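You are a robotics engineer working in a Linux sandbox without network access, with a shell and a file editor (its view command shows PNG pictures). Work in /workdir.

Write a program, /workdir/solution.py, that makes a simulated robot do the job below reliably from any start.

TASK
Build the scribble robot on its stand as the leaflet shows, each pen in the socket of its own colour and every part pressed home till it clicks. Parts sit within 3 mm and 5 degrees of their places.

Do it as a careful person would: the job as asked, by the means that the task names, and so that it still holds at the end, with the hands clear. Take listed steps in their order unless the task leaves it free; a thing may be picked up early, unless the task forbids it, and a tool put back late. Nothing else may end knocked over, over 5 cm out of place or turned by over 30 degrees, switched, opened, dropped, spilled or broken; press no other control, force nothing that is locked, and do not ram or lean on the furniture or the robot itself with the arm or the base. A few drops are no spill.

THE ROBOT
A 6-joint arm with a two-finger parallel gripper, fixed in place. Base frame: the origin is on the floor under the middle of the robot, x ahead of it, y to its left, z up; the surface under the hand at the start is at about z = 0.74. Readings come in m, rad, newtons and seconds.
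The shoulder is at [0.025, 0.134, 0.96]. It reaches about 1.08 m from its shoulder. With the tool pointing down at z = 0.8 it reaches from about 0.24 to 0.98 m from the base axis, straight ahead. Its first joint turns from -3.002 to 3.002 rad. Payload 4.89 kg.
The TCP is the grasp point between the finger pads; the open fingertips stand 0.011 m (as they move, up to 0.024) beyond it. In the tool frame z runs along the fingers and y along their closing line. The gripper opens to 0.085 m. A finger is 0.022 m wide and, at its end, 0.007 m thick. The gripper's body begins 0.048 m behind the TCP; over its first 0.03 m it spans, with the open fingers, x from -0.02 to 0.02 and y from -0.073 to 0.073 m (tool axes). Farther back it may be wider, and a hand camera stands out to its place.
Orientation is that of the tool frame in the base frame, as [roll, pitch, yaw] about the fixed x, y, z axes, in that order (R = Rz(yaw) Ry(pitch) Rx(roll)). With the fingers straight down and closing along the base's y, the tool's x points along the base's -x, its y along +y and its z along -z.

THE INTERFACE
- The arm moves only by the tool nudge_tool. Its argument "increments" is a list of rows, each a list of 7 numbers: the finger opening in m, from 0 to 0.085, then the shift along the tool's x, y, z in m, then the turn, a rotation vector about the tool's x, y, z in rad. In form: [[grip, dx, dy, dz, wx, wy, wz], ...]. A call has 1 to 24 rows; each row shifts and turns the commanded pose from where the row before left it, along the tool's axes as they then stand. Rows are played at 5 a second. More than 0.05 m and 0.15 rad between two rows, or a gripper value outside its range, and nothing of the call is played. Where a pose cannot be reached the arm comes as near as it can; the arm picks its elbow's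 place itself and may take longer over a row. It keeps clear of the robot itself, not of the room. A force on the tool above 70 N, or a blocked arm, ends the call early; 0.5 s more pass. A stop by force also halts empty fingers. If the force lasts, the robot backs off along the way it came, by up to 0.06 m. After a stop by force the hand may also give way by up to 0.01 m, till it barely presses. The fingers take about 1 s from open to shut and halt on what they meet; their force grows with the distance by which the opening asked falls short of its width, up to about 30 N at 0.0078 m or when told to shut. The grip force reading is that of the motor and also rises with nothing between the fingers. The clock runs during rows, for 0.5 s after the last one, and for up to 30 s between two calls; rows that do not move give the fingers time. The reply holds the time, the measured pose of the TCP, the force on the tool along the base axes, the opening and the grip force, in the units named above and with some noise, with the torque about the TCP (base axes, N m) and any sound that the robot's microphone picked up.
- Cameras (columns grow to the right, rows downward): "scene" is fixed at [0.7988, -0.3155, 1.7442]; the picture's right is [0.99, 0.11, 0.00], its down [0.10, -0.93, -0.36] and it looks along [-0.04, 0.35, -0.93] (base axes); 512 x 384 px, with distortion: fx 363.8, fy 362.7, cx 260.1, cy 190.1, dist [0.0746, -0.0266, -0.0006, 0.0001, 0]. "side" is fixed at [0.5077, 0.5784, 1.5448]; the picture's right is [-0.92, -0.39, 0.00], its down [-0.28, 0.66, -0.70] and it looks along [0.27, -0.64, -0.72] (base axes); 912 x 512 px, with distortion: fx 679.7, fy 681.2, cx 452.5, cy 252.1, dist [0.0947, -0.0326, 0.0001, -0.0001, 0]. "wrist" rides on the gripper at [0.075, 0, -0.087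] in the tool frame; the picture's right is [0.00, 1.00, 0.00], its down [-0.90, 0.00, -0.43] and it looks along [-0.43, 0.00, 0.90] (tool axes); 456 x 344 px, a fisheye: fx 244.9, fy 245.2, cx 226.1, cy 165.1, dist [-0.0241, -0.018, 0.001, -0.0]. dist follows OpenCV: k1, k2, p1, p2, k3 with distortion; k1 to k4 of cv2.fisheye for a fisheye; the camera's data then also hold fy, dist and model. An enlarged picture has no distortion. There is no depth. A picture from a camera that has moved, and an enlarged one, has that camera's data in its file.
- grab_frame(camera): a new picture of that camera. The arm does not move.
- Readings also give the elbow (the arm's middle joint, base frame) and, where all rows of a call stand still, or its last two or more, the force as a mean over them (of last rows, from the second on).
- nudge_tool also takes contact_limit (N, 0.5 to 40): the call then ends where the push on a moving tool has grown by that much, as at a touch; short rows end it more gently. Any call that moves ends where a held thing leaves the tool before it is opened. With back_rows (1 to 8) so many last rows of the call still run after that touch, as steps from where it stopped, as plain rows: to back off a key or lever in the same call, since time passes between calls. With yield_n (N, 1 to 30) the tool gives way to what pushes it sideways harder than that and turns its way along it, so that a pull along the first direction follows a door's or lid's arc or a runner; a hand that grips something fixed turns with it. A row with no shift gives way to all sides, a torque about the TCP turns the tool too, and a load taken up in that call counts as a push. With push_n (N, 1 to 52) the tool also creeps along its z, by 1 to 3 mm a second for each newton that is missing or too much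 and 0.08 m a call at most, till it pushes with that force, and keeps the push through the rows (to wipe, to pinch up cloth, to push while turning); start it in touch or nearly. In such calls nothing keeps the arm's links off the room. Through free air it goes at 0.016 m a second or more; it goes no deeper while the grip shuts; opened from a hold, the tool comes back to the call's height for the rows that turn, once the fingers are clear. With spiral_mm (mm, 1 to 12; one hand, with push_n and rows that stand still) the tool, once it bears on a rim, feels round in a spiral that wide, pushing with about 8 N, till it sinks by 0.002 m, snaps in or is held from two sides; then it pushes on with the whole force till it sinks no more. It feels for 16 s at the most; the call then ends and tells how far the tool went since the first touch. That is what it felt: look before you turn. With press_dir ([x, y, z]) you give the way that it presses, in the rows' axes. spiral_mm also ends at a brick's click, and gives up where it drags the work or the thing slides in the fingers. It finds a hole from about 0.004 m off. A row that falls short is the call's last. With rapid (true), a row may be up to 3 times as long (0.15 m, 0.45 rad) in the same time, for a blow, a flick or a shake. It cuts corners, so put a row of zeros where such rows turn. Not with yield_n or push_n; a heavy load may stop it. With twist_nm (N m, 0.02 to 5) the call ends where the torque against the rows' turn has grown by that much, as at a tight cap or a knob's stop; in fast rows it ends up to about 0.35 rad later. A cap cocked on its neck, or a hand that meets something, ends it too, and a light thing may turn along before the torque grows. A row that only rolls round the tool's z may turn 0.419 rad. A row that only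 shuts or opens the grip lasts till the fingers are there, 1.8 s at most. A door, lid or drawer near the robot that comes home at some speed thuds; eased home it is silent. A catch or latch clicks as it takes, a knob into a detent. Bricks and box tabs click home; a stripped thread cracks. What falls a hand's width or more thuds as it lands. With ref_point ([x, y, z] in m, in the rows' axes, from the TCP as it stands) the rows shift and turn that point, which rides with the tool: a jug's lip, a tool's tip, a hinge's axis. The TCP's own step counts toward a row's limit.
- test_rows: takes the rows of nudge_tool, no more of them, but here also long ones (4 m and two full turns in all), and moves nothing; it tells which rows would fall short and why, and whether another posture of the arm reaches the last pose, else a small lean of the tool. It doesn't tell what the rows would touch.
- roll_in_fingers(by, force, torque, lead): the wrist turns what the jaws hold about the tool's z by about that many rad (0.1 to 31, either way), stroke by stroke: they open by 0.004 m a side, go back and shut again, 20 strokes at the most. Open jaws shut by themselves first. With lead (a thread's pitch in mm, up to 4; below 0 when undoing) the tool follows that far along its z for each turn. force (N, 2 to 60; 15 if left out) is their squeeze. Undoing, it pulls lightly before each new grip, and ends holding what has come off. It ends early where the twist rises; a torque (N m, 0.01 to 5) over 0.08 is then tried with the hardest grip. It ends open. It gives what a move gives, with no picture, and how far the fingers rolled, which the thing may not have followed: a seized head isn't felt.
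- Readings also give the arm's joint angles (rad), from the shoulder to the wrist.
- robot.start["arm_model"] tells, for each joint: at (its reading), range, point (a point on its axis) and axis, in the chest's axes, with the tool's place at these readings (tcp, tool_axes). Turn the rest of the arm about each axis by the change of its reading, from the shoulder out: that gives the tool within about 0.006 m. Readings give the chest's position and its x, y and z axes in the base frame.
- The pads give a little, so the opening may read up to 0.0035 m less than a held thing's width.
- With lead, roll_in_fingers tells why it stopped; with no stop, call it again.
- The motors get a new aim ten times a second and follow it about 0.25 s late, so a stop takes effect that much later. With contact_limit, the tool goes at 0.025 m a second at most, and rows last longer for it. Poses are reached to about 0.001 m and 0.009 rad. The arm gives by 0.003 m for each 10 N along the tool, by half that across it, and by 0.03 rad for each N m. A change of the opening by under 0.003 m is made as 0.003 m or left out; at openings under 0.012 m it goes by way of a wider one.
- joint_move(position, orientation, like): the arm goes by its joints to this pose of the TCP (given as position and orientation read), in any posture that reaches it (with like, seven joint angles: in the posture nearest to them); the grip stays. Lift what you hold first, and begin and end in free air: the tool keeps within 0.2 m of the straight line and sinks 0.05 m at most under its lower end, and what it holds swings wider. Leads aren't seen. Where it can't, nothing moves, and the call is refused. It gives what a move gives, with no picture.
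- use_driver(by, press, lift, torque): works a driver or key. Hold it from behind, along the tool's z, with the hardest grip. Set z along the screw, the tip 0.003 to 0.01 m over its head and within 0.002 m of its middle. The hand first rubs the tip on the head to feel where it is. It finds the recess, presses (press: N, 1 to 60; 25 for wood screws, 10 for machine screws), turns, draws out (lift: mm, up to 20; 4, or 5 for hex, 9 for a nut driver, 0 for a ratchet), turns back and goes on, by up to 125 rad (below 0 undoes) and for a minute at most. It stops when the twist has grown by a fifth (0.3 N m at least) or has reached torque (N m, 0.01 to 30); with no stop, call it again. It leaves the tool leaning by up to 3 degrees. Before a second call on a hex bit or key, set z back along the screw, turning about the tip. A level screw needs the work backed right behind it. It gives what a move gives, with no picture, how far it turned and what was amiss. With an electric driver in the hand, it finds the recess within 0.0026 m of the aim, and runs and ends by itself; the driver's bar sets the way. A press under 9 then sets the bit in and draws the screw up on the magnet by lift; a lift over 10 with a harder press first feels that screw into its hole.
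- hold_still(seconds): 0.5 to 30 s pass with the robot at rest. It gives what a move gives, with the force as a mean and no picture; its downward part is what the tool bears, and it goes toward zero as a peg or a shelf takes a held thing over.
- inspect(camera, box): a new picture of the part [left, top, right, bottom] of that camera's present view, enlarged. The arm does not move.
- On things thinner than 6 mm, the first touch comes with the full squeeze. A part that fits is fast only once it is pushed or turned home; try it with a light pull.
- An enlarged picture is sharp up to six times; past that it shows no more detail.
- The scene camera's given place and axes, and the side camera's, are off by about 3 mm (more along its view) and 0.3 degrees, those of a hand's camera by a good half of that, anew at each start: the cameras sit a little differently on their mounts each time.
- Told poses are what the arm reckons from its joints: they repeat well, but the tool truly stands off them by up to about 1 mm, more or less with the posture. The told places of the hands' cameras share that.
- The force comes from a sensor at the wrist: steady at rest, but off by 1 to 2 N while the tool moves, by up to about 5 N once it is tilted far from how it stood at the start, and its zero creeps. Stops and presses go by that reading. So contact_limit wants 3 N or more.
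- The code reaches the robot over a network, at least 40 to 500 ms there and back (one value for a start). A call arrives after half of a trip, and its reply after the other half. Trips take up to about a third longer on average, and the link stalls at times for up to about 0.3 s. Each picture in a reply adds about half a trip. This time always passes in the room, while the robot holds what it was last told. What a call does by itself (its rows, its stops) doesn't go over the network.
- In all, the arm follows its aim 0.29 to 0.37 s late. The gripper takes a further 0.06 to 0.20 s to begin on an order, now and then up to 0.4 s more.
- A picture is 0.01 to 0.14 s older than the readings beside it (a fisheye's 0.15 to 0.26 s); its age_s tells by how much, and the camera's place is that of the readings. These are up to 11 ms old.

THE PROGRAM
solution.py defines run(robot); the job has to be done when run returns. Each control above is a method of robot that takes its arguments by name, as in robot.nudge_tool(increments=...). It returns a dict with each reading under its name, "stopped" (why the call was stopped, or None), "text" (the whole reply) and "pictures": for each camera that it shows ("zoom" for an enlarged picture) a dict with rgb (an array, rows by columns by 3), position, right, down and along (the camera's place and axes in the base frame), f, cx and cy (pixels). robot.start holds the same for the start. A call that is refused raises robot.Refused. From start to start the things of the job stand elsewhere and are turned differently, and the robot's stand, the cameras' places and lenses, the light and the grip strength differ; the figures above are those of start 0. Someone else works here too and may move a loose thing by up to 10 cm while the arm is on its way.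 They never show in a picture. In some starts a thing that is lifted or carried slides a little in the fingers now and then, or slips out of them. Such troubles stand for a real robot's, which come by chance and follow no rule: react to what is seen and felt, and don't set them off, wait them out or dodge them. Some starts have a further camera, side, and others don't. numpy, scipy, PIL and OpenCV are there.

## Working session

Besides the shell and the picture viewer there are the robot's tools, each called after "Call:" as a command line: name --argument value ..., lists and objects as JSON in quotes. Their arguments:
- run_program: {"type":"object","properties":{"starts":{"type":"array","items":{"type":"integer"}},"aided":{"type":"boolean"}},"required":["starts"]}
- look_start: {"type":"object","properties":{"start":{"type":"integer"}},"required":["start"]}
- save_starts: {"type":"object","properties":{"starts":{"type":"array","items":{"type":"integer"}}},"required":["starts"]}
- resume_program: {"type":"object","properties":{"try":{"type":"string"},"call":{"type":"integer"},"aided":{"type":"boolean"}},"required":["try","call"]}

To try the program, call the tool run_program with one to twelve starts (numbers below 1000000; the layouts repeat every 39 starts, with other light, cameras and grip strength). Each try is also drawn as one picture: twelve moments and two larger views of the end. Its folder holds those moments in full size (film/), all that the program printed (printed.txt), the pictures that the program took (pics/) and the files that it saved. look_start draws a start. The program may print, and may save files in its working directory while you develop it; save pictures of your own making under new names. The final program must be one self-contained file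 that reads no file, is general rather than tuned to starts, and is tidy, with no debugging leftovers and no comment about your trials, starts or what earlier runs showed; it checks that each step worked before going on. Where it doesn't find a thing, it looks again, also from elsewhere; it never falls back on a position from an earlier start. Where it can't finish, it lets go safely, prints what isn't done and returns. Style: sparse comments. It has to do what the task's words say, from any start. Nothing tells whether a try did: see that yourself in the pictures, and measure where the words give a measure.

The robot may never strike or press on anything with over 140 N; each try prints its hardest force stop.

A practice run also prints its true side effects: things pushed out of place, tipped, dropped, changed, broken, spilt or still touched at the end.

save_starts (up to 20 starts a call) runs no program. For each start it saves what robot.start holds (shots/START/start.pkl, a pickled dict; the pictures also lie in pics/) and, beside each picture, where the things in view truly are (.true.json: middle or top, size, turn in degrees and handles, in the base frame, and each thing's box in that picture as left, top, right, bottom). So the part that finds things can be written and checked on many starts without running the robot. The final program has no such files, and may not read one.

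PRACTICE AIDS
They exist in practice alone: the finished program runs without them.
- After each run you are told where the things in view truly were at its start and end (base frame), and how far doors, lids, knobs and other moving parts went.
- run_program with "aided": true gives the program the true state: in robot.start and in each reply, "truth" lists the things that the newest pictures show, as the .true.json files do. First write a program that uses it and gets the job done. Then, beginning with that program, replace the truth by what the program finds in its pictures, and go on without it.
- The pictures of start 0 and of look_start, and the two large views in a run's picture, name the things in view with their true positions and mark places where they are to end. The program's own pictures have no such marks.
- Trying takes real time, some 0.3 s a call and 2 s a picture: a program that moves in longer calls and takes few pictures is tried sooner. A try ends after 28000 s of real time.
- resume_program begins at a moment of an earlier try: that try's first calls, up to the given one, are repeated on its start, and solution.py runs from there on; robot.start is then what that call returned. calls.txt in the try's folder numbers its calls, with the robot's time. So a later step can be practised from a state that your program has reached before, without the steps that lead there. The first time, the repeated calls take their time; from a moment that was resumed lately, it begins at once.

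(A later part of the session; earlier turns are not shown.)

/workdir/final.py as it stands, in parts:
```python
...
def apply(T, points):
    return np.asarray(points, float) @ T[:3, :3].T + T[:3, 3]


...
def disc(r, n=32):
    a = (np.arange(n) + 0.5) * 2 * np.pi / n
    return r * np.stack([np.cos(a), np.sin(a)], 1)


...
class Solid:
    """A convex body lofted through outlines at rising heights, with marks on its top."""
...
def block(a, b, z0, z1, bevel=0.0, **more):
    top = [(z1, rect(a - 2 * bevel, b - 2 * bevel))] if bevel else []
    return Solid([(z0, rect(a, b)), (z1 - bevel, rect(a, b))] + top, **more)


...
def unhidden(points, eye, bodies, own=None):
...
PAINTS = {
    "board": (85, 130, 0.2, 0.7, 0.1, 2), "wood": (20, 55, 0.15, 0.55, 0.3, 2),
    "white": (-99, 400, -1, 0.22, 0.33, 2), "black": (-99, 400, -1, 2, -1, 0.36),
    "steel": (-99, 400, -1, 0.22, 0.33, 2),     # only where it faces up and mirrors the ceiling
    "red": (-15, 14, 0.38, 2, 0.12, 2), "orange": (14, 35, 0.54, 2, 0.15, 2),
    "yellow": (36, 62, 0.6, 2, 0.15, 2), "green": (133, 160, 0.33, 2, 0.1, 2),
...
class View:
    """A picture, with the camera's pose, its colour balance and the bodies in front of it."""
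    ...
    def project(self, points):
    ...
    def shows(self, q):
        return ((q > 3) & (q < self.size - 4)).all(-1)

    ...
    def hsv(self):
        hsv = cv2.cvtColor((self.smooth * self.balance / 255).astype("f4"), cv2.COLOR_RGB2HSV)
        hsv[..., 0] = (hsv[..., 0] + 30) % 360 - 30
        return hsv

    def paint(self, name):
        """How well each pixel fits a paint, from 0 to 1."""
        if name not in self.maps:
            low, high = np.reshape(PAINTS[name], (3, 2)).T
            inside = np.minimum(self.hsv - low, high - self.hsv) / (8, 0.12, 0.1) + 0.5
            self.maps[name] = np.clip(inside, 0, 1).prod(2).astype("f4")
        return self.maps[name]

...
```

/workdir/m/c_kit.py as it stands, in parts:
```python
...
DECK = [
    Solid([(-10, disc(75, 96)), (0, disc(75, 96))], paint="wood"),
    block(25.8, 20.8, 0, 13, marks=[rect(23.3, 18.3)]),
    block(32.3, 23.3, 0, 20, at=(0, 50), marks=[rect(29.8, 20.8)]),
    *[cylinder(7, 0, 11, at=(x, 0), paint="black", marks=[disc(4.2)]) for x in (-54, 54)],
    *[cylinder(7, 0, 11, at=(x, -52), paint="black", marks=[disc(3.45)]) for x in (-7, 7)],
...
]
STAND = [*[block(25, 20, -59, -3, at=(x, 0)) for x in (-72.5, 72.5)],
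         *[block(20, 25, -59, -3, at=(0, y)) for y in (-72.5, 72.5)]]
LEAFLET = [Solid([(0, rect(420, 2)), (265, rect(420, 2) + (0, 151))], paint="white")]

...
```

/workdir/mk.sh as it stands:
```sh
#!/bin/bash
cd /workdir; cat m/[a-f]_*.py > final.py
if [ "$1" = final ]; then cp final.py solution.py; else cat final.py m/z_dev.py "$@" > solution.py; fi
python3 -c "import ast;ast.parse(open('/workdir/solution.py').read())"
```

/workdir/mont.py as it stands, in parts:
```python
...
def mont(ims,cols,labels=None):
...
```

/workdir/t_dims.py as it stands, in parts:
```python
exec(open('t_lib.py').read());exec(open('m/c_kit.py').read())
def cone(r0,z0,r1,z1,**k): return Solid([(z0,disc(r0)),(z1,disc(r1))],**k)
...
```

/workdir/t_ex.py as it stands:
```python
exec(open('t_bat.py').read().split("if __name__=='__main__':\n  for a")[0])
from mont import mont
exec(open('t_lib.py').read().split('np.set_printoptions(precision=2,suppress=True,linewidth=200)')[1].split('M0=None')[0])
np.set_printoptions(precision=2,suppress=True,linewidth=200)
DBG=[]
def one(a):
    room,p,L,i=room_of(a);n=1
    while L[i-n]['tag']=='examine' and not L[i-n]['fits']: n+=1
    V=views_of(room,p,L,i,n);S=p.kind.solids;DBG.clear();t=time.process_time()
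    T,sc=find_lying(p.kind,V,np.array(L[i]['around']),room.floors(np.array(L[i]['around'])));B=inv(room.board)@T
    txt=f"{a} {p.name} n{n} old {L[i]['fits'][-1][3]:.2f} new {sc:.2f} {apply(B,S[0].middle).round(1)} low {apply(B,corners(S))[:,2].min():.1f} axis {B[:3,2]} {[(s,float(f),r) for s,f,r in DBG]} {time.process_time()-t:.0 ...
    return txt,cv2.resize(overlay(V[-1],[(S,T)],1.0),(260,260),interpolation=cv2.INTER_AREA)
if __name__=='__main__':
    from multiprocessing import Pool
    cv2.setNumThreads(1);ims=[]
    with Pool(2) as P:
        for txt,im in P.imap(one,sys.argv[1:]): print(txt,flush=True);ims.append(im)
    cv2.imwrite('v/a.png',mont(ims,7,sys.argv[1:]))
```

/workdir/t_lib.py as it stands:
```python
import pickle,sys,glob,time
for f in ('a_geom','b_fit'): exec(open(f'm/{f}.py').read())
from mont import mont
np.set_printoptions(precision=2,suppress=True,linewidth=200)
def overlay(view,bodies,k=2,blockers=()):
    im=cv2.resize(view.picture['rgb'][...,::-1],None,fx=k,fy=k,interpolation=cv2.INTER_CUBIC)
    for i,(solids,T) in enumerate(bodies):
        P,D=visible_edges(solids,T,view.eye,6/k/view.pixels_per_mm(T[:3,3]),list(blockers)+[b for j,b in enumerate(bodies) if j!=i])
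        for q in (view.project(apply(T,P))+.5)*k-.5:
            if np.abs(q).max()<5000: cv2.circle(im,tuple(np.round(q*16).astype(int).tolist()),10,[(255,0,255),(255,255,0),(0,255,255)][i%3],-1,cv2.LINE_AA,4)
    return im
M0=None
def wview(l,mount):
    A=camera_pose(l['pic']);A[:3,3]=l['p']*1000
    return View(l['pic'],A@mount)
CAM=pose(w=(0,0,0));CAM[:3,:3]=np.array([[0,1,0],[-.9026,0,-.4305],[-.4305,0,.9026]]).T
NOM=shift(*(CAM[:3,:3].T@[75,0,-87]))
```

```bash
cd /workdir; cat t_bat.py | head -40; cat t_why.py; cat t_ex2.py t_ex3.py; cat mont.py; grep -n "EXAMINE\|PUSH\|advance" runs/022_start34/trace.txt | head -50
```

```text
exec(open('t_why.py').read().split("if __name__=='__main__':\n  for a")[0])
def views_of(room,p,L,i,n=2):
    out=[]
    for l in L[i-n+1:i+1]:
        near=[(s,T) for s,T in room.bodies(p) if norm(T[:2,3]-np.reshape(l['around'],(-1,3)).mean(0)[:2])<170]
        out.append(View(l['pic'],l['T'],l['balance'],[(fingers(l['gap']),l['tool'])]+near))
    return out
if __name__=='__main__':
  for a in '021_29:66 021_32:105 021_25:114 021_7:106 021_2:99 021_4:83'.split():
    room,p,L,i=room_of(a);V=views_of(room,p,L,i);S=p.kind.solids;m=S[0].middle;o=[]
    for F in (np.eye(4),about(m,turn(x=np.pi))):
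        T,sh=fit(V,S,p.T@F,(2,2,2,.06,.06,.06),.8,shift(*apply(p.T,m)))
        w=[]
        for v in V:
            for s in S[1:]:
                P,N=s.skin;k=((unit(apply(inv(T),v.eye)-P)*N).sum(1)>.35);P=apply(T,P[k]);P=P[unhidden(P,v.eye,[(S,T),*v.blockers],s)]
                if len(P): w.append(sample(v.paint('white'),v.project(P)))
        o.append('share %.2f edges %.2f white %.2f n %d'%(sh,match(V,S,[T],np.zeros((1,3)),.5)[1],np.hstack(w+[[0]]).mean(),len(np.hstack(w+[[0]]))))
    print(a,*o,sep=' | ')
import collections
exec(open('t_plan.py').read().split("if __name__")[0])
def room_of(a):
    r,i=a.split(':');n=int(r[4:]);L=pickle.load(open(f'runs/{r[:3]}_start{n}/log.pkl','rb'));l=L[int(i)]
    room=Room(Kinematics(pickle.load(open(f'shots/{n%39}/start.pkl','rb'))));room.deck=l['deck'];room.follow_deck();room.board=l['board']
    for p,q,(nm,T,home,seat,fitted) in zip(room.parts,PARTS,l['parts']): p.kind=q.kind;p.T,p.home,p.seat,p.fitted=T,home,seat,fitted
    T,sc=find_leaflet(View(pickle.load(open(f'shots/{n%39}/start.pkl','rb'))['pictures']['scene']),room.board);room.leaflet=(T,420) if sc>.5 else None
    p=next(p for p in room.parts if p.name==l['part']);p.T=l['fits'][-1][2] if l['fits'] else None
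    return room,p,L,int(i)
if __name__=='__main__':
  for a in sys.argv[1:]:
    room,p,_,_=room_of(a);pl=Planner(room,p);C=collections.Counter();t=time.time()
    for T in p.kind.alike(p.T)[:1]:
        for i in np.flatnonzero(pl.downward(T)):
            g=p.kind.grasps[i];tool,boxes=T@g.tool,hand_boxes(g.width,g.opening)
            outline=np.vstack([box_corners(boxes),apply(inv(g.tool),corners(p.kind.solids))])
            if distance_to_boxes(pl.own,hand_boxes(g.width,g.width),g.tool)<=-.4: C['pinch']+=1
            elif distance_to_boxes(pl.cloud,boxes,tool)<.3: C['things']+=1
            elif not pl.clear([tool],boxes): C['floor']+=1
            elif (j:=room.kinematics.solve(tool)) is None: C['ik']+=1
            elif not np.allclose(room.pushed_clear(tool,j,outline,-99),tool): C['leaflet']+=1
            elif not pl.in_reach(tool,outline): C['wrist']+=1
            elif not pl.route(T,g): C['way']+=1
            else: C['ok']+=1
    print(a,p.name,dict(C),'%.1f'%(time.time()-t))
exec(open('t_ex.py').read().split("def one")[0])
ims=[]
for a in sys.argv[1:]:
    room,p,L,i=room_of(a);n=1
    while L[i-n]['tag']=='examine' and not L[i-n]['fits']: n+=1
    V=views_of(room,p,L,i,n);S=p.kind.solids;c=np.array(L[i]['around'])
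    T,sc=find_lying(p.kind,V,c,room.floors(c));print(sc,V[0].balance)
    for v in V:
        ims.append(cv2.resize(overlay(v,[(S,T)],1.0),(450,450),interpolation=cv2.INTER_AREA))
        ims.append(cv2.resize(np.dstack([v.paint(S[0].paint)*255]*3).astype('u1'),(450,450),interpolation=cv2.INTER_AREA))
cv2.imwrite('v/a.png',mont(ims,4))
exec(open('t_ex.py').read().split("def one")[0])
room,p,L,i=room_of('021_5:16');V=views_of(room,p,L,i,2);S=p.kind.solids;c=np.array(L[i]['around']);m=S[0].middle
ims=[]
for k,side in enumerate(p.kind.sides[1:4]):
    poses=[pose((*c[:2],room.board[2,3]),(0,0,a))@side for a in np.radians(range(0,360,15))]
    T,s=match(V,S,poses,lattice(span(24,2),span(24,2),[0]),2.4)
    T,s2=match(V,S,[about(apply(T,m),turn(z=a))@T for a in span(.2,.04)],lattice(span(4,.5),span(4,.5),[0]),.6)
    T2,sh=fit(V,S,T,(2,2,2,.1,.1,.1),1.5,shift(*apply(T,m)))
    z=np.zeros((1,3))
    print(k,s,s2,sh,apply(inv(room.board)@T2,m),(inv(room.board)@T2)[2,:3],[(v.paint_met(S,T2,z),v.edges_met(S,T2,z,1)) for v in V],apply(inv(room.board),c))
    for v in V: ims.append(cv2.resize(overlay(v,[(S,T2)],1.0)[120:-120,120:-120],(300,300),interpolation=cv2.INTER_AREA))
cv2.imwrite('v/a.png',mont(ims,6))
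import sys,cv2,numpy as np
def mont(ims,cols,labels=None):
    h=max(i.shape[0] for i in ims);w=max(i.shape[1] for i in ims)
    rows=(len(ims)+cols-1)//cols
    o=np.zeros((rows*h,cols*w,3),np.uint8)
    for k,i in enumerate(ims):
        y,x=k//cols*h,k%cols*w
        o[y:y+i.shape[0],x:x+i.shape[1]]=i
        if labels: cv2.putText(o,str(labels[k]),(x+4,y+16),0,0.55,(0,0,255),2)
    return o
if __name__=='__main__':
    out,cols,sc=sys.argv[1],int(sys.argv[2]),float(sys.argv[3])
    fs=sys.argv[4:]
    ims=[cv2.resize(cv2.imread(f),None,fx=sc,fy=sc,interpolation=cv2.INTER_AREA if sc<1 else cv2.INTER_CUBIC) for f in fs]
    cv2.imwrite(out,mont(ims,cols,[f.replace('pics/','').replace('shots/','')[-22:-4] for f in fs]))
19:== advance motor t27 call 15
40:== advance weight t62 call 39
54:== advance weight t83 call 53
56:  #24 EXAMINE [ 55. -20.  -1.] n 2 low -0.9 score 0.43 [ 58.47 -21.38   6.04] axis [ 0.03 -0.01 -1.  ] cpu 12.5
57:  #26 EXAMINE [ 60. -25.  29.] n 2 low -1.0 score 0.62 [ 58.53 -21.04   5.06] axis [-0.    0.01 -1.  ] cpu 13.0
58:  #33 EXAMINE [ 275. -145.  -13.] n 3 low -16.7 score 0.23 [ 268.37 -148.41   -9.24] axis [-0.03  0.95  0.3 ] cpu 17.1
59:  #36 EXAMINE [ 140. -145.  -13.] n 3 low -15.9 score 0.16 [ 117.68 -148.33   -8.44] axis [-0.03  0.95  0.3 ] cpu 15.7
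60:  #39 EXAMINE [ 100. -145.  -13.] n 3 low -15.9 score 0.24 [  80.97 -148.36   -8.03] axis [-0.04  0.95  0.3 ] cpu 16.4
61:  #44 EXAMINE [ 250. -145.  -13.] n 3 low -15.2 score 0.23 [ 264.56 -147.82   -7.64] axis [-0.01  0.95  0.32] cpu 14.1
62:  #47 EXAMINE [ 220. -150.   -7.] n 3 low -5.1 score 0.18 [ 219.86 -152.05    2.53] axis [-0.    0.94  0.34] cpu 16.7
63:  #50 EXAMINE [-100. -150.   -7.] n 3 low -14.6 score 0.21 [-110.12 -146.97   -6.94] axis [-0.    0.94  0.35] cpu 15.2
64:  #55 EXAMINE [-100. -180.   29.] n 3 low -4.1 score 0.22 [ -86.53 -161.95   19.48] axis [-0.    0.88  0.48] cpu 11.0
65:  #58 EXAMINE [ -65. -150.   -7.] n 3 low -7.0 score 0.20 [ -52.73 -151.24    0.93] axis [0.02 0.97 0.25] cpu 12.5
66:  #61 EXAMINE [  60. -145.  -13.] n 3 low -12.2 score 0.21 [  55.21 -150.29   -2.38] axis [-0.01 -0.99 -0.13] cpu 22.4
67:  #66 EXAMINE [-180. -175.   23.] n 3 low -19.7 score 0.23 [-173.18 -148.39   -5.51] axis [0.1  0.97 0.24] cpu 15.9
68:  #69 EXAMINE [-230. -145.  -13.] n 3 low -26.0 score 0.19 [-230.6  -139.76  -18.15] axis [-0.12 -0.99 -0.02] cpu 19.1
69:  #72 EXAMINE [ 170. -145.  -13.] n 3 low -2.3 score 0.15 [ 145.66 -150.05    4.35] axis [0.02 0.12 0.99] cpu 13.8
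70:  #76 EXAMINE [-140. -150.   -7.] n 3 low -22.8 score 0.21 [-148.88 -151.34    0.75] axis [-0.    0.9   0.44] cpu 19.9
71:  #79 EXAMINE [-235.  145.  -13.] n 3 low -13.6 score 0.15 [-254.8   151.41   -4.84] axis [0.04 0.99 0.11] cpu 19.7
72:  #82 EXAMINE [-185. -160.    5.] n 3 low -21.8 score 0.22 [-186.24 -142.35  -13.99] axis [ 0.   -0.91 -0.41] cpu 15.9
73:  #86 EXAMINE [ -45. -145.  -19.] n 3 low -15.1 score 0.15 [ -60.22 -147.44   -7.31] axis [-0.    0.95  0.31] cpu 20.2
74:  #89 EXAMINE [-195. -145.  -13.] n 3 low -25.6 score 0.20 [-188.72 -144.28  -18.76] axis [-0.01 -1.    0.01] cpu 18.8
75:  #91 EXAMINE [ 40.  -5. -13.] n 2 low -0.3 score 0.63 [ 58.25 -21.37   5.71] axis [-0.01  0.   -1.  ] cpu 11.6
78:  PUSH tips [69. -9. 11.] to [ 50. -21.  11.] tilt 60 cpu 17.6
82:  #93 EXAMINE [ 40. -34.   6.] n 2 low -0.6 score 0.56 [ 40.55 -27.37   5.42] axis [ 0.  0. -1.] cpu 9.6
83:  #102 EXAMINE [ -90. -145.  -13.] n 3 low -14.7 score 0.22 [ -77.81 -147.25   -7.11] axis [-0.02  0.95  0.31] cpu 13.9
84:  #105 EXAMINE [  35. -150.   -7.] n 3 low -14.8 score 0.17 [  25.69 -148.67   -5.38] axis [-0.01 -1.    0.09] cpu 17.2
85:  #108 EXAMINE [-135. -145.  -13.] n 3 low -15.8 score 0.21 [-158.3  -147.64   -7.96] axis [-0.02  0.95  0.3 ] cpu 17.9
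86:  #113 EXAMINE [-120. -155.    5.] n 3 low -13.9 score 0.22 [-141.3  -147.63   -6.62] axis [-0.02  0.97  0.25] cpu 13.9
87:  #116 EXAMINE [-145. -175.   47.] n 3 low -25.3 score 0.12 [-148.09 -150.12   -0.53] axis [-0.   -0.99  0.11] cpu 10.5
88:  #119 EXAMINE [ -50. -150.   -7.] n 3 low -13.7 score 0.20 [ -53.85 -147.98   -5.23] axis [0.   0.95 0.31] cpu 19.5
89:  #124 EXAMINE [-135. -165.   29.] n 3 low 14.6 score 0.18 [-154.14 -161.86   21.57] axis [-0.02 -0.99 -0.11] cpu 13.5
90:  #127 EXAMINE [-105. -165.   29.] n 3 low 20.9 score 0.15 [ -99.45 -164.13   29.12] axis [0.01 0.9  0.43] cpu 13.9
91:  #130 EXAMINE [ 220. -230.   95.] n 3 low 83.2 score 0.18 [ 221.11 -210.57   94.21] axis [-0.    1.    0.04] cpu 10.3
92:  #135 EXAMINE [-185. -160.   17.] n 3 low -22.3 score 0.23 [-181.29 -151.37    1.78] axis [0.   0.9  0.44] cpu 16.9
93:  #138 EXAMINE [-145. -155.    5.] n 3 low -13.3 score 0.18 [-162.4  -149.35   -6.8 ] axis [-0.04 -0.99 -0.1 ] cpu 18.5
94:  #141 EXAMINE [ 100. -150.   -7.] n 3 low -6.7 score 0.20 [  92.26 -151.33    2.24] axis [ 0.01 -0.91 -0.42] cpu 11.5
95:  #145 EXAMINE [-175. -145.  -13.] n 3 low -27.2 score 0.18 [-183.05 -143.3   -14.95] axis [-0.03 -0.97 -0.24] cpu 18.0
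96:  #148 EXAMINE [-170. -195.   89.] n 3 low 79.0 score 0.17 [-171.31 -193.25   91.99] axis [-0.04 -0.89 -0.46] cpu 9.4
97:  #151 EXAMINE [-170. -175.   47.] n 3 low 5.5 score 0.14 [-173.73 -162.56   29.78] axis [0.   0.91 0.41] cpu 14.1
98:  #155 EXAMINE [-160. -165.   29.] n 3 low -5.7 score 0.17 [-156.07 -159.5    17.8 ] axis [-0.    0.9   0.44] cpu 15.6
99:  #158 EXAMINE [-135. -195.   89.] n 3 low 55.6 score 0.16 [-144.96 -181.46   65.76] axis [ 0.04 -0.89 -0.45] cpu 12.5
100:  #161 EXAMINE [-110. -180.   59.] n 3 low 37.6 score 0.12 [-121.73 -177.66   62.14] axis [0.02 0.96 0.28] cpu 11.9
101:== advance weight t1325 call 371
108:== advance weight t1359 call 374
115:== advance weight t1385 call 377
122:== advance weight t1410 call 380
129:== advance weight t1436 call 383
134:== advance switch t1461 call 384
148:== advance switch t1487 call 398
```

```bash
cd /workdir; export OMP_NUM_THREADS=1 OPENBLAS_NUM_THREADS=1; cat > t_stand.py <<'E'
exec(open('t_ex.py').read().split("def one")[0])
L=pickle.load(open('runs/022_start34/log.pkl','rb'))
ims=[];lab=[]
for i in (90,91,92,93):
    l=L[i];v=View(l['pic'],l['T'],l['balance'],[])
    im=np.clip((l['pic']['rgb']/255.)**0.55*255,0,255).astype('u1')
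    pic=dict(l['pic']);pic['rgb']=im;v2=View(pic,l['T'],l['balance'],[])
    ims.append(cv2.resize(im[...,::-1],(480,480),interpolation=cv2.INTER_AREA));lab.append(i)
    ims.append(cv2.resize(overlay(v2,[(DECK[:1]+STAND,l['deck'])],1.0),(480,480),interpolation=cv2.INTER_AREA));lab.append(i)
cv2.imwrite('v/a.png',mont(ims,4,lab))
E
python3 t_stand.py
```

```text
(no output)
```

View /workdir/v/a.png

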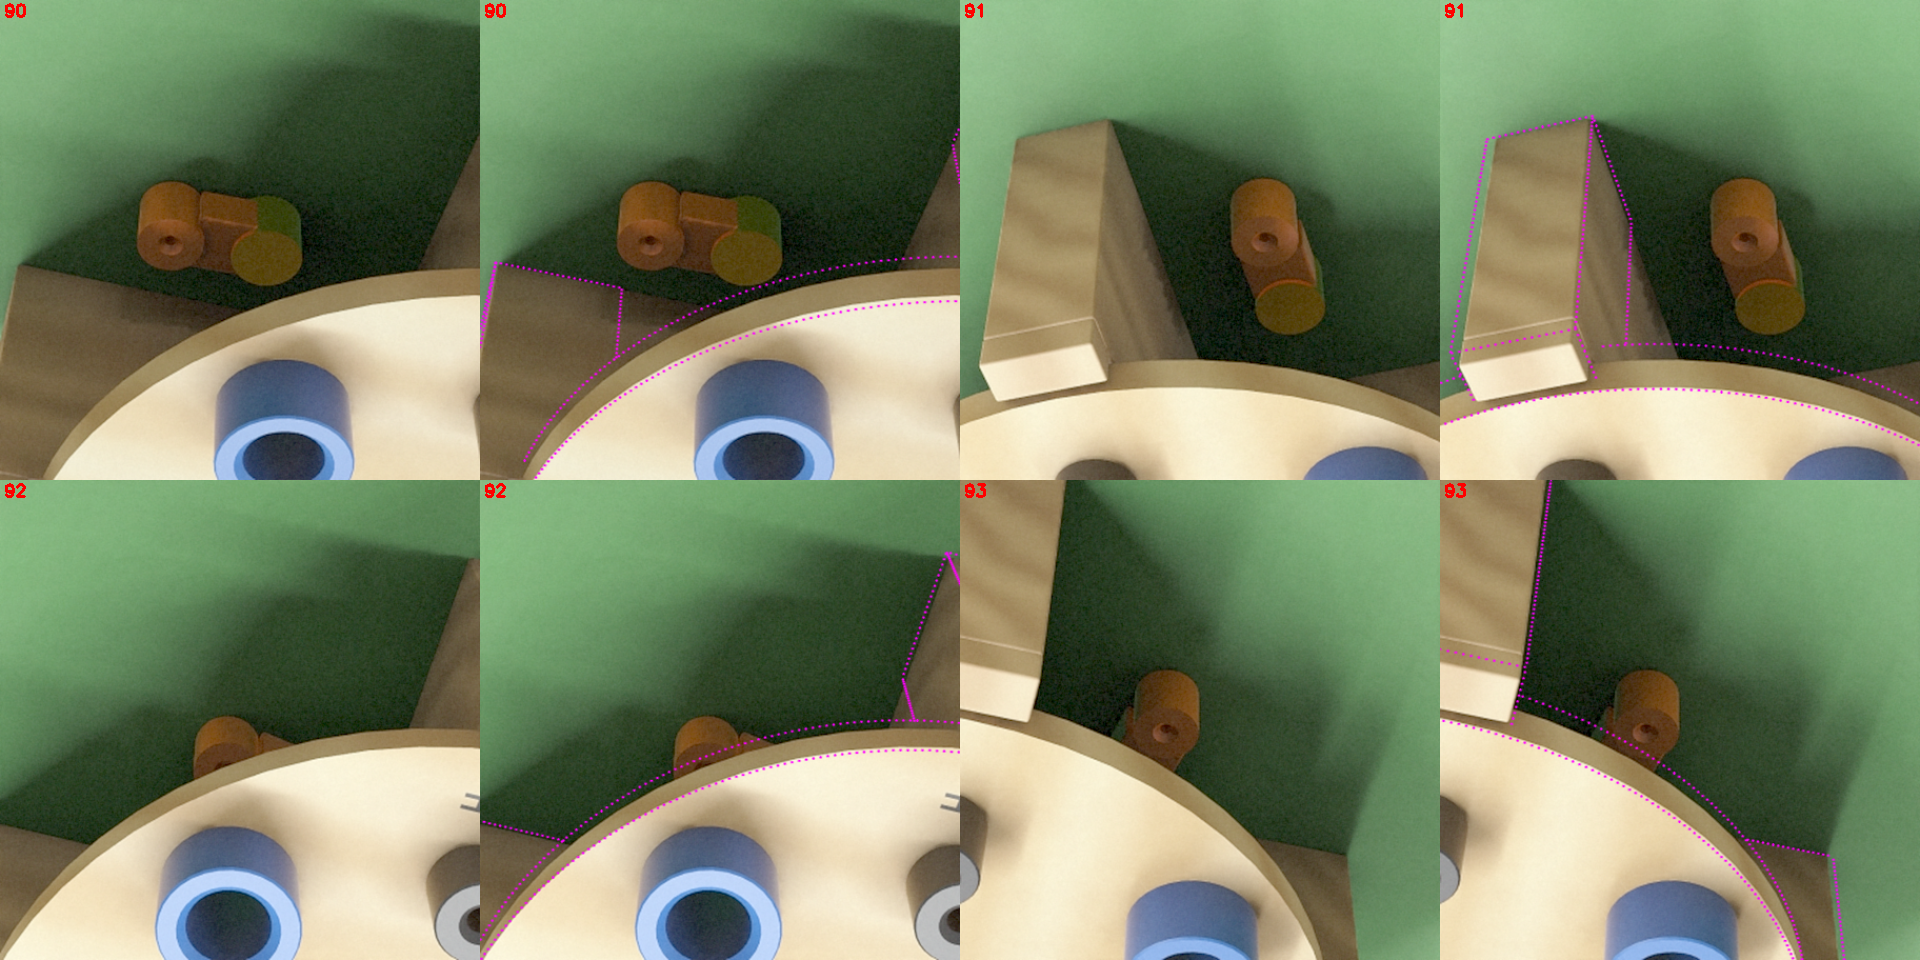

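```bash
cd /workdir; export OMP_NUM_THREADS=1 OPENBLAS_NUM_THREADS=1; python3 - <<'E'
import json
for t in json.load(open('shots/0/pics/000_wrist.true.json'))['things']:
    print(t['name'],t['centre'],t.get('size'),t.get('yaw'))
E
cat > t_stand.py <<'E'
exec(open('t_ex.py').read().split("def one")[0])
L=pickle.load(open('runs/022_start34/log.pkl','rb'))
ims=[];lab=[]
D=[Solid([(-6, disc(75, 96)), (0, disc(75, 96))])]
S=[block(169,19,-59,-6),block(19,169,-59,-6),*[block(8,19,-6,1,at=(x,0)) for x in(-80.5,80.5)],*[block(19,8,-6,1,at=(0,x)) for x in(-80.5,80.5)]]
for i in (90,91,93,24):
    l=L[i]
    im=np.clip((l['pic']['rgb']/255.)**0.55*255,0,255).astype('u1')
    pic=dict(l['pic']);pic['rgb']=im;v2=View(pic,l['T'],l['balance'],[])
    ims.append(cv2.resize(overlay(v2,[(D+S,l['deck'])],1.0),(700,700),interpolation=cv2.INTER_AREA));lab.append(i)
cv2.imwrite('v/a.png',mont(ims,2,lab))
E
python3 t_stand.py
```

```text
red felt pen [0.665, 0.198, 0.819] [0.016, 0.016, 0.108] -45.0
blue felt pen [0.58, 0.113, 0.819] [0.016, 0.016, 0.108] -45.0
green felt pen [0.708, 0.24, 0.819] [0.016, 0.016, 0.108] -45.0
purple felt pen [0.623, 0.155, 0.819] [0.016, 0.016, 0.108] -45.0
shaker motor [0.87, -0.17, 0.782] [0.02, 0.015, 0.034] -45.0
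off-centre weight [0.926, -0.226, 0.781] [0.03, 0.013, 0.012] -45.0
teal block battery [0.937, -0.11, 0.789] [0.026, 0.017, 0.048] -45.0
plug-in switch [0.993, -0.159, 0.78] [0.026, 0.016, 0.027] -45.0
plug-in lamp [0.654, 0.074, 0.783] [0.014, 0.014, 0.032] -45.0
plug-in lamp [0.704, 0.124, 0.783] [0.014, 0.014, 0.032] -45.0
```

View /workdir/v/a.png

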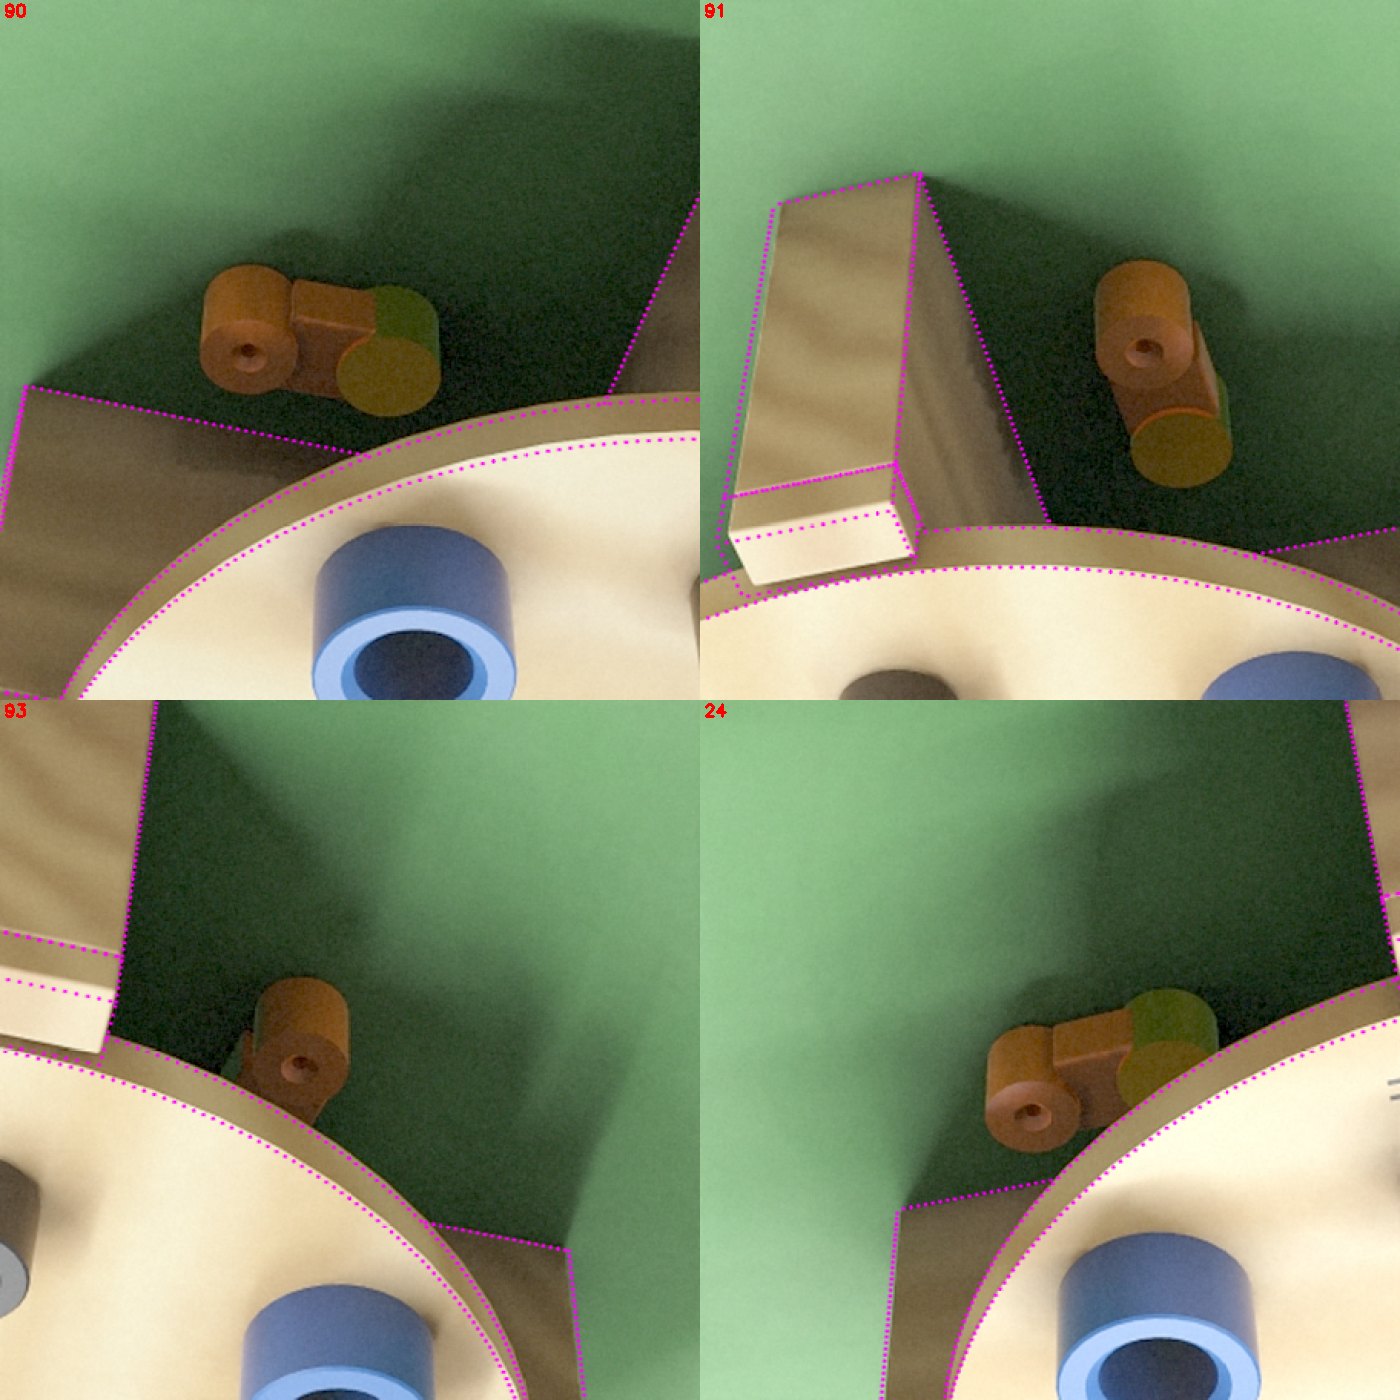

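```bash
cd /workdir; export OMP_NUM_THREADS=1 OPENBLAS_NUM_THREADS=1; cp -r m m_022; python3 - <<'E'
import re
s=open('m/c_kit.py').read()
s=s.replace("Solid([(-10, disc(75, 96))","Solid([(-6, disc(75, 96))")
a=s.index("STAND = [");b=s.index("LEAFLET = [")
s=s[:a]+"STAND = [block(169, 19, -59, -0.5), block(19, 169, -59, -0.5)]\n"+s[b:]
open('m/c_kit.py','w').write(s)
E
./mk.sh; sed -n '134,175p' runs/022_start34/trace.txt | grep "EXAMINE\|PUSH\|advance" | cut -c1-150; grep -n "EXAMINE" runs/022_start34/trace.txt | awk -F'[][]' '{split($2,a," "); if (a[1]>20 && a[1]<80 && a[2]>-60 && a[2]<20) print}' | cut -c1-150
```

```text
== advance switch t1461 call 384
== advance switch t1487 call 398
  #178 EXAMINE [165. 205.  35.] n 2 low -24.9 score 0.29 [167.84 243.75 -15.97] axis [ 0.01 -1.   -0.02] cpu 5.2
  #181 EXAMINE [165. 230.  17.] n 3 low -26.5 score 0.34 [183.68 250.42 -18.  ] axis [ 1.    0.03 -0.03] cpu 8.5
  #183 EXAMINE [165. 180.  53.] n 2 low 58.3 score 0.24 [176.32 200.37  68.23] axis [-0.01  0.87 -0.5 ] cpu 5.8
  #188 EXAMINE [-205. -135.   -7.] n 3 low -10.0 score 0.35 [-197.57 -134.84    4.08] axis [ 0.7   0.11 -0.7 ] cpu 13.9
  #191 EXAMINE [-15. 140. 101.] n 3 low 94.3 score 0.27 [-12.91 169.32 109.39] axis [-0.04 -0.89 -0.46] cpu 17.2
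  #194 EXAMINE [-260. -135.   -7.] n 3 low -15.4 score 0.42 [-269.49 -132.1    -0.99] axis [ 0.   -0.93 -0.36] cpu 14.9
  #199 EXAMINE [-185. -140.    5.] n 3 low -18.2 score 0.42 [-188.93 -133.34   -4.43] axis [ 0.65  0.14 -0.75] cpu 14.8
  #202 EXAMINE [-225. -125.  -13.] n 3 low -7.7 score 0.36 [-224.08 -134.48    3.77] axis [ 0.   -0.9  -0.43] cpu 17.0
  #205 EXAMINE [ 20. 155.  83.] n 3 low 91.6 score 0.25 [ 14.49 173.36 101.79] axis [-0.    0.95 -0.32] cpu 14.9
  #210 EXAMINE [-275. -130.   11.] n 3 low -13.5 score 0.36 [-269.85 -131.54    0.72] axis [-0.    0.9  -0.43] cpu 15.3
  #213 EXAMINE [-205. -135.   17.] n 3 low -25.5 score 0.35 [-207.79 -131.84  -15.08] axis [ 0.03  0.04 -1.  ] cpu 16.6
  #216 EXAMINE [-235. -135.    5.] n 3 low -26.0 score 0.44 [-233.46 -129.07  -15.42] axis [ 0.02  0.1  -0.99] cpu 14.9
  #221 EXAMINE [-175. -215.   89.] n 3 low 102.5 score 0.18 [-185.72 -204.74  111.67] axis [ 0.   -0.97 -0.26] cpu 12.4
  #224 EXAMINE [ -5.  -5. 101.] n 3 low 57.5 score 0.41 [-2.63  9.05 70.91] axis [0.49 0.87 0.04] cpu 18.0
  #227 EXAMINE [-245. -115.  -19.] n 3 low -24.4 score 0.38 [-244.42 -130.15  -14.01] axis [-0.03  0.03 -1.  ] cpu 17.8
  #232 EXAMINE [-175. -135.  -19.] n 3 low -10.9 score 0.34 [-190.81 -132.71   -1.37] axis [-0.    0.93 -0.36] cpu 15.4
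  #235 EXAMINE [290. 140. -13.] n 3 low -27.9 score 0.10 [308.84 151.06 -12.34] axis [ 0.09  0.9  -0.43] cpu 9.3
  #238 EXAMINE [-200. -135.   41.] n 3 low -24.7 score 0.38 [-190.29 -134.62  -14.21] axis [-0.01 -0.06 -1.  ] cpu 14.0
  #242 EXAMINE [-170. -200.   71.] n 3 low 59.6 score 0.18 [-170.21 -223.59   75.7 ] axis [-0.1  -0.96 -0.25] cpu 10.2
  #245 EXAMINE [65. 20. 83.] n 3 low 31.3 score 0.23 [58.09 35.3  46.3 ] axis [-0.67  0.74 -0.11] cpu 15.6
  #248 EXAMINE [275. 125.  -7.] n 3 low -13.0 score 0.14 [271.39 151.51  -3.06] axis [-0.    0.92  0.39] cpu 13.5
  #251 EXAMINE [305. 155. -19.] n 2 low -26.5 score 0.09 [291.96 170.78 -17.76] axis [ 0.03  1.   -0.05] cpu 8.1
  #253 EXAMINE [230. 110.  11.] n 2 low -0.6 score 0.17 [229.86 150.15   7.48] axis [ 0.   -1.   -0.01] cpu 8.3
  #256 EXAMINE [25.  5. 89.] n 3 low 59.1 score 0.44 [ 0.02 10.22 72.7 ] axis [ 0.01 -1.   -0.1 ] cpu 18.7
56:  #24 EXAMINE [ 55. -20.  -1.] n 2 low -0.9 score 0.43 [ 58.47 -21.38   6.04] axis [ 0.03 -0.01 -1.  ] cpu 12.5
57:  #26 EXAMINE [ 60. -25.  29.] n 2 low -1.0 score 0.62 [ 58.53 -21.04   5.06] axis [-0.    0.01 -1.  ] cpu 13.0
75:  #91 EXAMINE [ 40.  -5. -13.] n 2 low -0.3 score 0.63 [ 58.25 -21.37   5.71] axis [-0.01  0.   -1.  ] cpu 11.6
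82:  #93 EXAMINE [ 40. -34.   6.] n 2 low -0.6 score 0.56 [ 40.55 -27.37   5.42] axis [ 0.  0. -1.] cpu 9.6
173:  #256 EXAMINE [25.  5. 89.] n 3 low 59.1 score 0.44 [ 0.02 10.22 72.7 ] axis [ 0.01 -1.   -0.1 ] cpu 18.7
198:  #326 EXAMINE [45. 10. 83.] n 3 low 29.8 score 0.48 [42.64 13.52 45.13] axis [ 0.95 -0.3   0.05] cpu 12.7
```

```bash
cd /workdir; export OMP_NUM_THREADS=1 OPENBLAS_NUM_THREADS=1; cat > t_sw.py <<'E'
exec(open('t_ex.py').read().split("def one")[0])
L=pickle.load(open('runs/022_start34/log.pkl','rb'))
ims=[];lab=[]
for i,l in enumerate(L):
    if l['tag']=='sightings' and l['part']=='switch' and i<260:
        v=View(l['pic'],l['T'],l['balance'],[]);p=apply(l['board'],(50,-16,8))
        if unhidden(p[None],v.eye,[(DECK[:1]+STAND,l['deck'])])[0] and v.shows(v.project(p)):
            q=v.project(p).astype(int);print(i,q,v.hsv[q[1]-3:q[1]+4:3,q[0]-3:q[0]+4:3].reshape(-1,3).round(2).tolist())
            ims.append(cv2.resize(l['pic']['rgb'][...,::-1],None,fx=1.4,fy=1.4));lab.append(i)
            ims.append(cv2.resize(np.dstack([v.paint('white')*255]*3).astype('u1'),None,fx=1.4,fy=1.4));lab.append(i)
            PAINTS['w2']=(-99,400,-1,.25,.08,2)
            ims.append(cv2.resize(np.dstack([v.paint('w2')*255]*3).astype('u1'),None,fx=1.4,fy=1.4));lab.append(i)
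cv2.imwrite('v/a.png',mont(ims[:9],3,lab[:9]))
E
python3 t_sw.py
```

```text
176 [252 213] [[75.16999816894531, 0.1899999976158142, 0.1599999964237213], [73.31999969482422, 0.20000000298023224, 0.2199999988079071], [20.329999923706055, 0.4399999976158142, 0.20999999344348907], [60.18000030517578, 0.1899999976158142, 0.09000000357627869], [42.959999084472656, 0.17000000178813934, 0.11999999731779099], [44.790000915527344, 0.20999999344348907, 0.1599999964237213], [27.200000762939453, 0.23999999463558197, 0.09000000357627869], [49.7599983215332, 0.1599999964237213, 0.11999999731779099], [34.72999954223633, 0.18000000715255737, 0.15000000596046448]]
195 [233 175] [[50.54999923706055, 0.1899999976158142, 0.1899999976158142], [65.27999877929688, 0.1899999976158142, 0.14000000059604645], [30.899999618530273, 0.25, 0.11999999731779099], [45.93000030517578, 0.11999999731779099, 0.33000001311302185], [43.7400016784668, 0.20000000298023224, 0.18000000715255737], [31.889999389648438, 0.1899999976158142, 0.15000000596046448], [41.31999969482422, 0.20999999344348907, 0.20000000298023224], [28.81999969482422, 0.20000000298023224, 0.18000000715255737], [32.20000076293945, 0.3400000035762787, 0.14000000059604645]]
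196 [217 173] [[29.459999084472656, 0.3400000035762787, 0.20999999344348907], [7.019999980926514, 0.8199999928474426, 0.18000000715255737], [15.25, 0.4099999964237213, 0.23000000417232513], [60.790000915527344, 0.17000000178813934, 0.23999999463558197], [28.1200008392334, 0.23000000417232513, 0.2800000011920929], [33.290000915527344, 0.14000000059604645, 0.28999999165534973], [34.880001068115234, 0.2199999988079071, 0.15000000596046448], [24.219999313354492, 0.1599999964237213, 0.18000000715255737], [32.619998931884766, 0.15000000596046448, 0.17000000178813934]]
217 [268 142] [[47.439998626708984, 0.2199999988079071, 0.18000000715255737], [16.040000915527344, 0.6200000047683716, 0.18000000715255737], [10.539999961853027, 0.6600000262260437, 0.23999999463558197], [47.27000045776367, 0.17000000178813934, 0.28999999165534973], [55.310001373291016, 0.15000000596046448, 0.30000001192092896], [48.150001525878906, 0.2199999988079071, 0.20999999344348907], [39.099998474121094, 0.4000000059604645, 0.09000000357627869], [41.11000061035156, 0.30000001192092896, 0.10999999940395355], [36.59000015258789, 0.28999999165534973, 0.14000000059604645]]
239 [280 331] [[21.65999984741211, 0.10000000149011612, 0.10999999940395355], [34.869998931884766, 0.05999999865889549, 0.10000000149011612], [29.149999618530273, 0.11999999731779099, 0.10000000149011612], [29.780000686645508, 0.14000000059604645, 0.10000000149011612], [14.470000267028809, 0.10000000149011612, 0.10000000149011612], [26.059999465942383, 0.12999999523162842, 0.09000000357627869], [-11.550000190734863, 0.07999999821186066, 0.10999999940395355], [5.519999980926514, 0.10999999940395355, 0.10000000149011612], [42.97999954223633, 0.11999999731779099, 0.09000000357627869]]
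```

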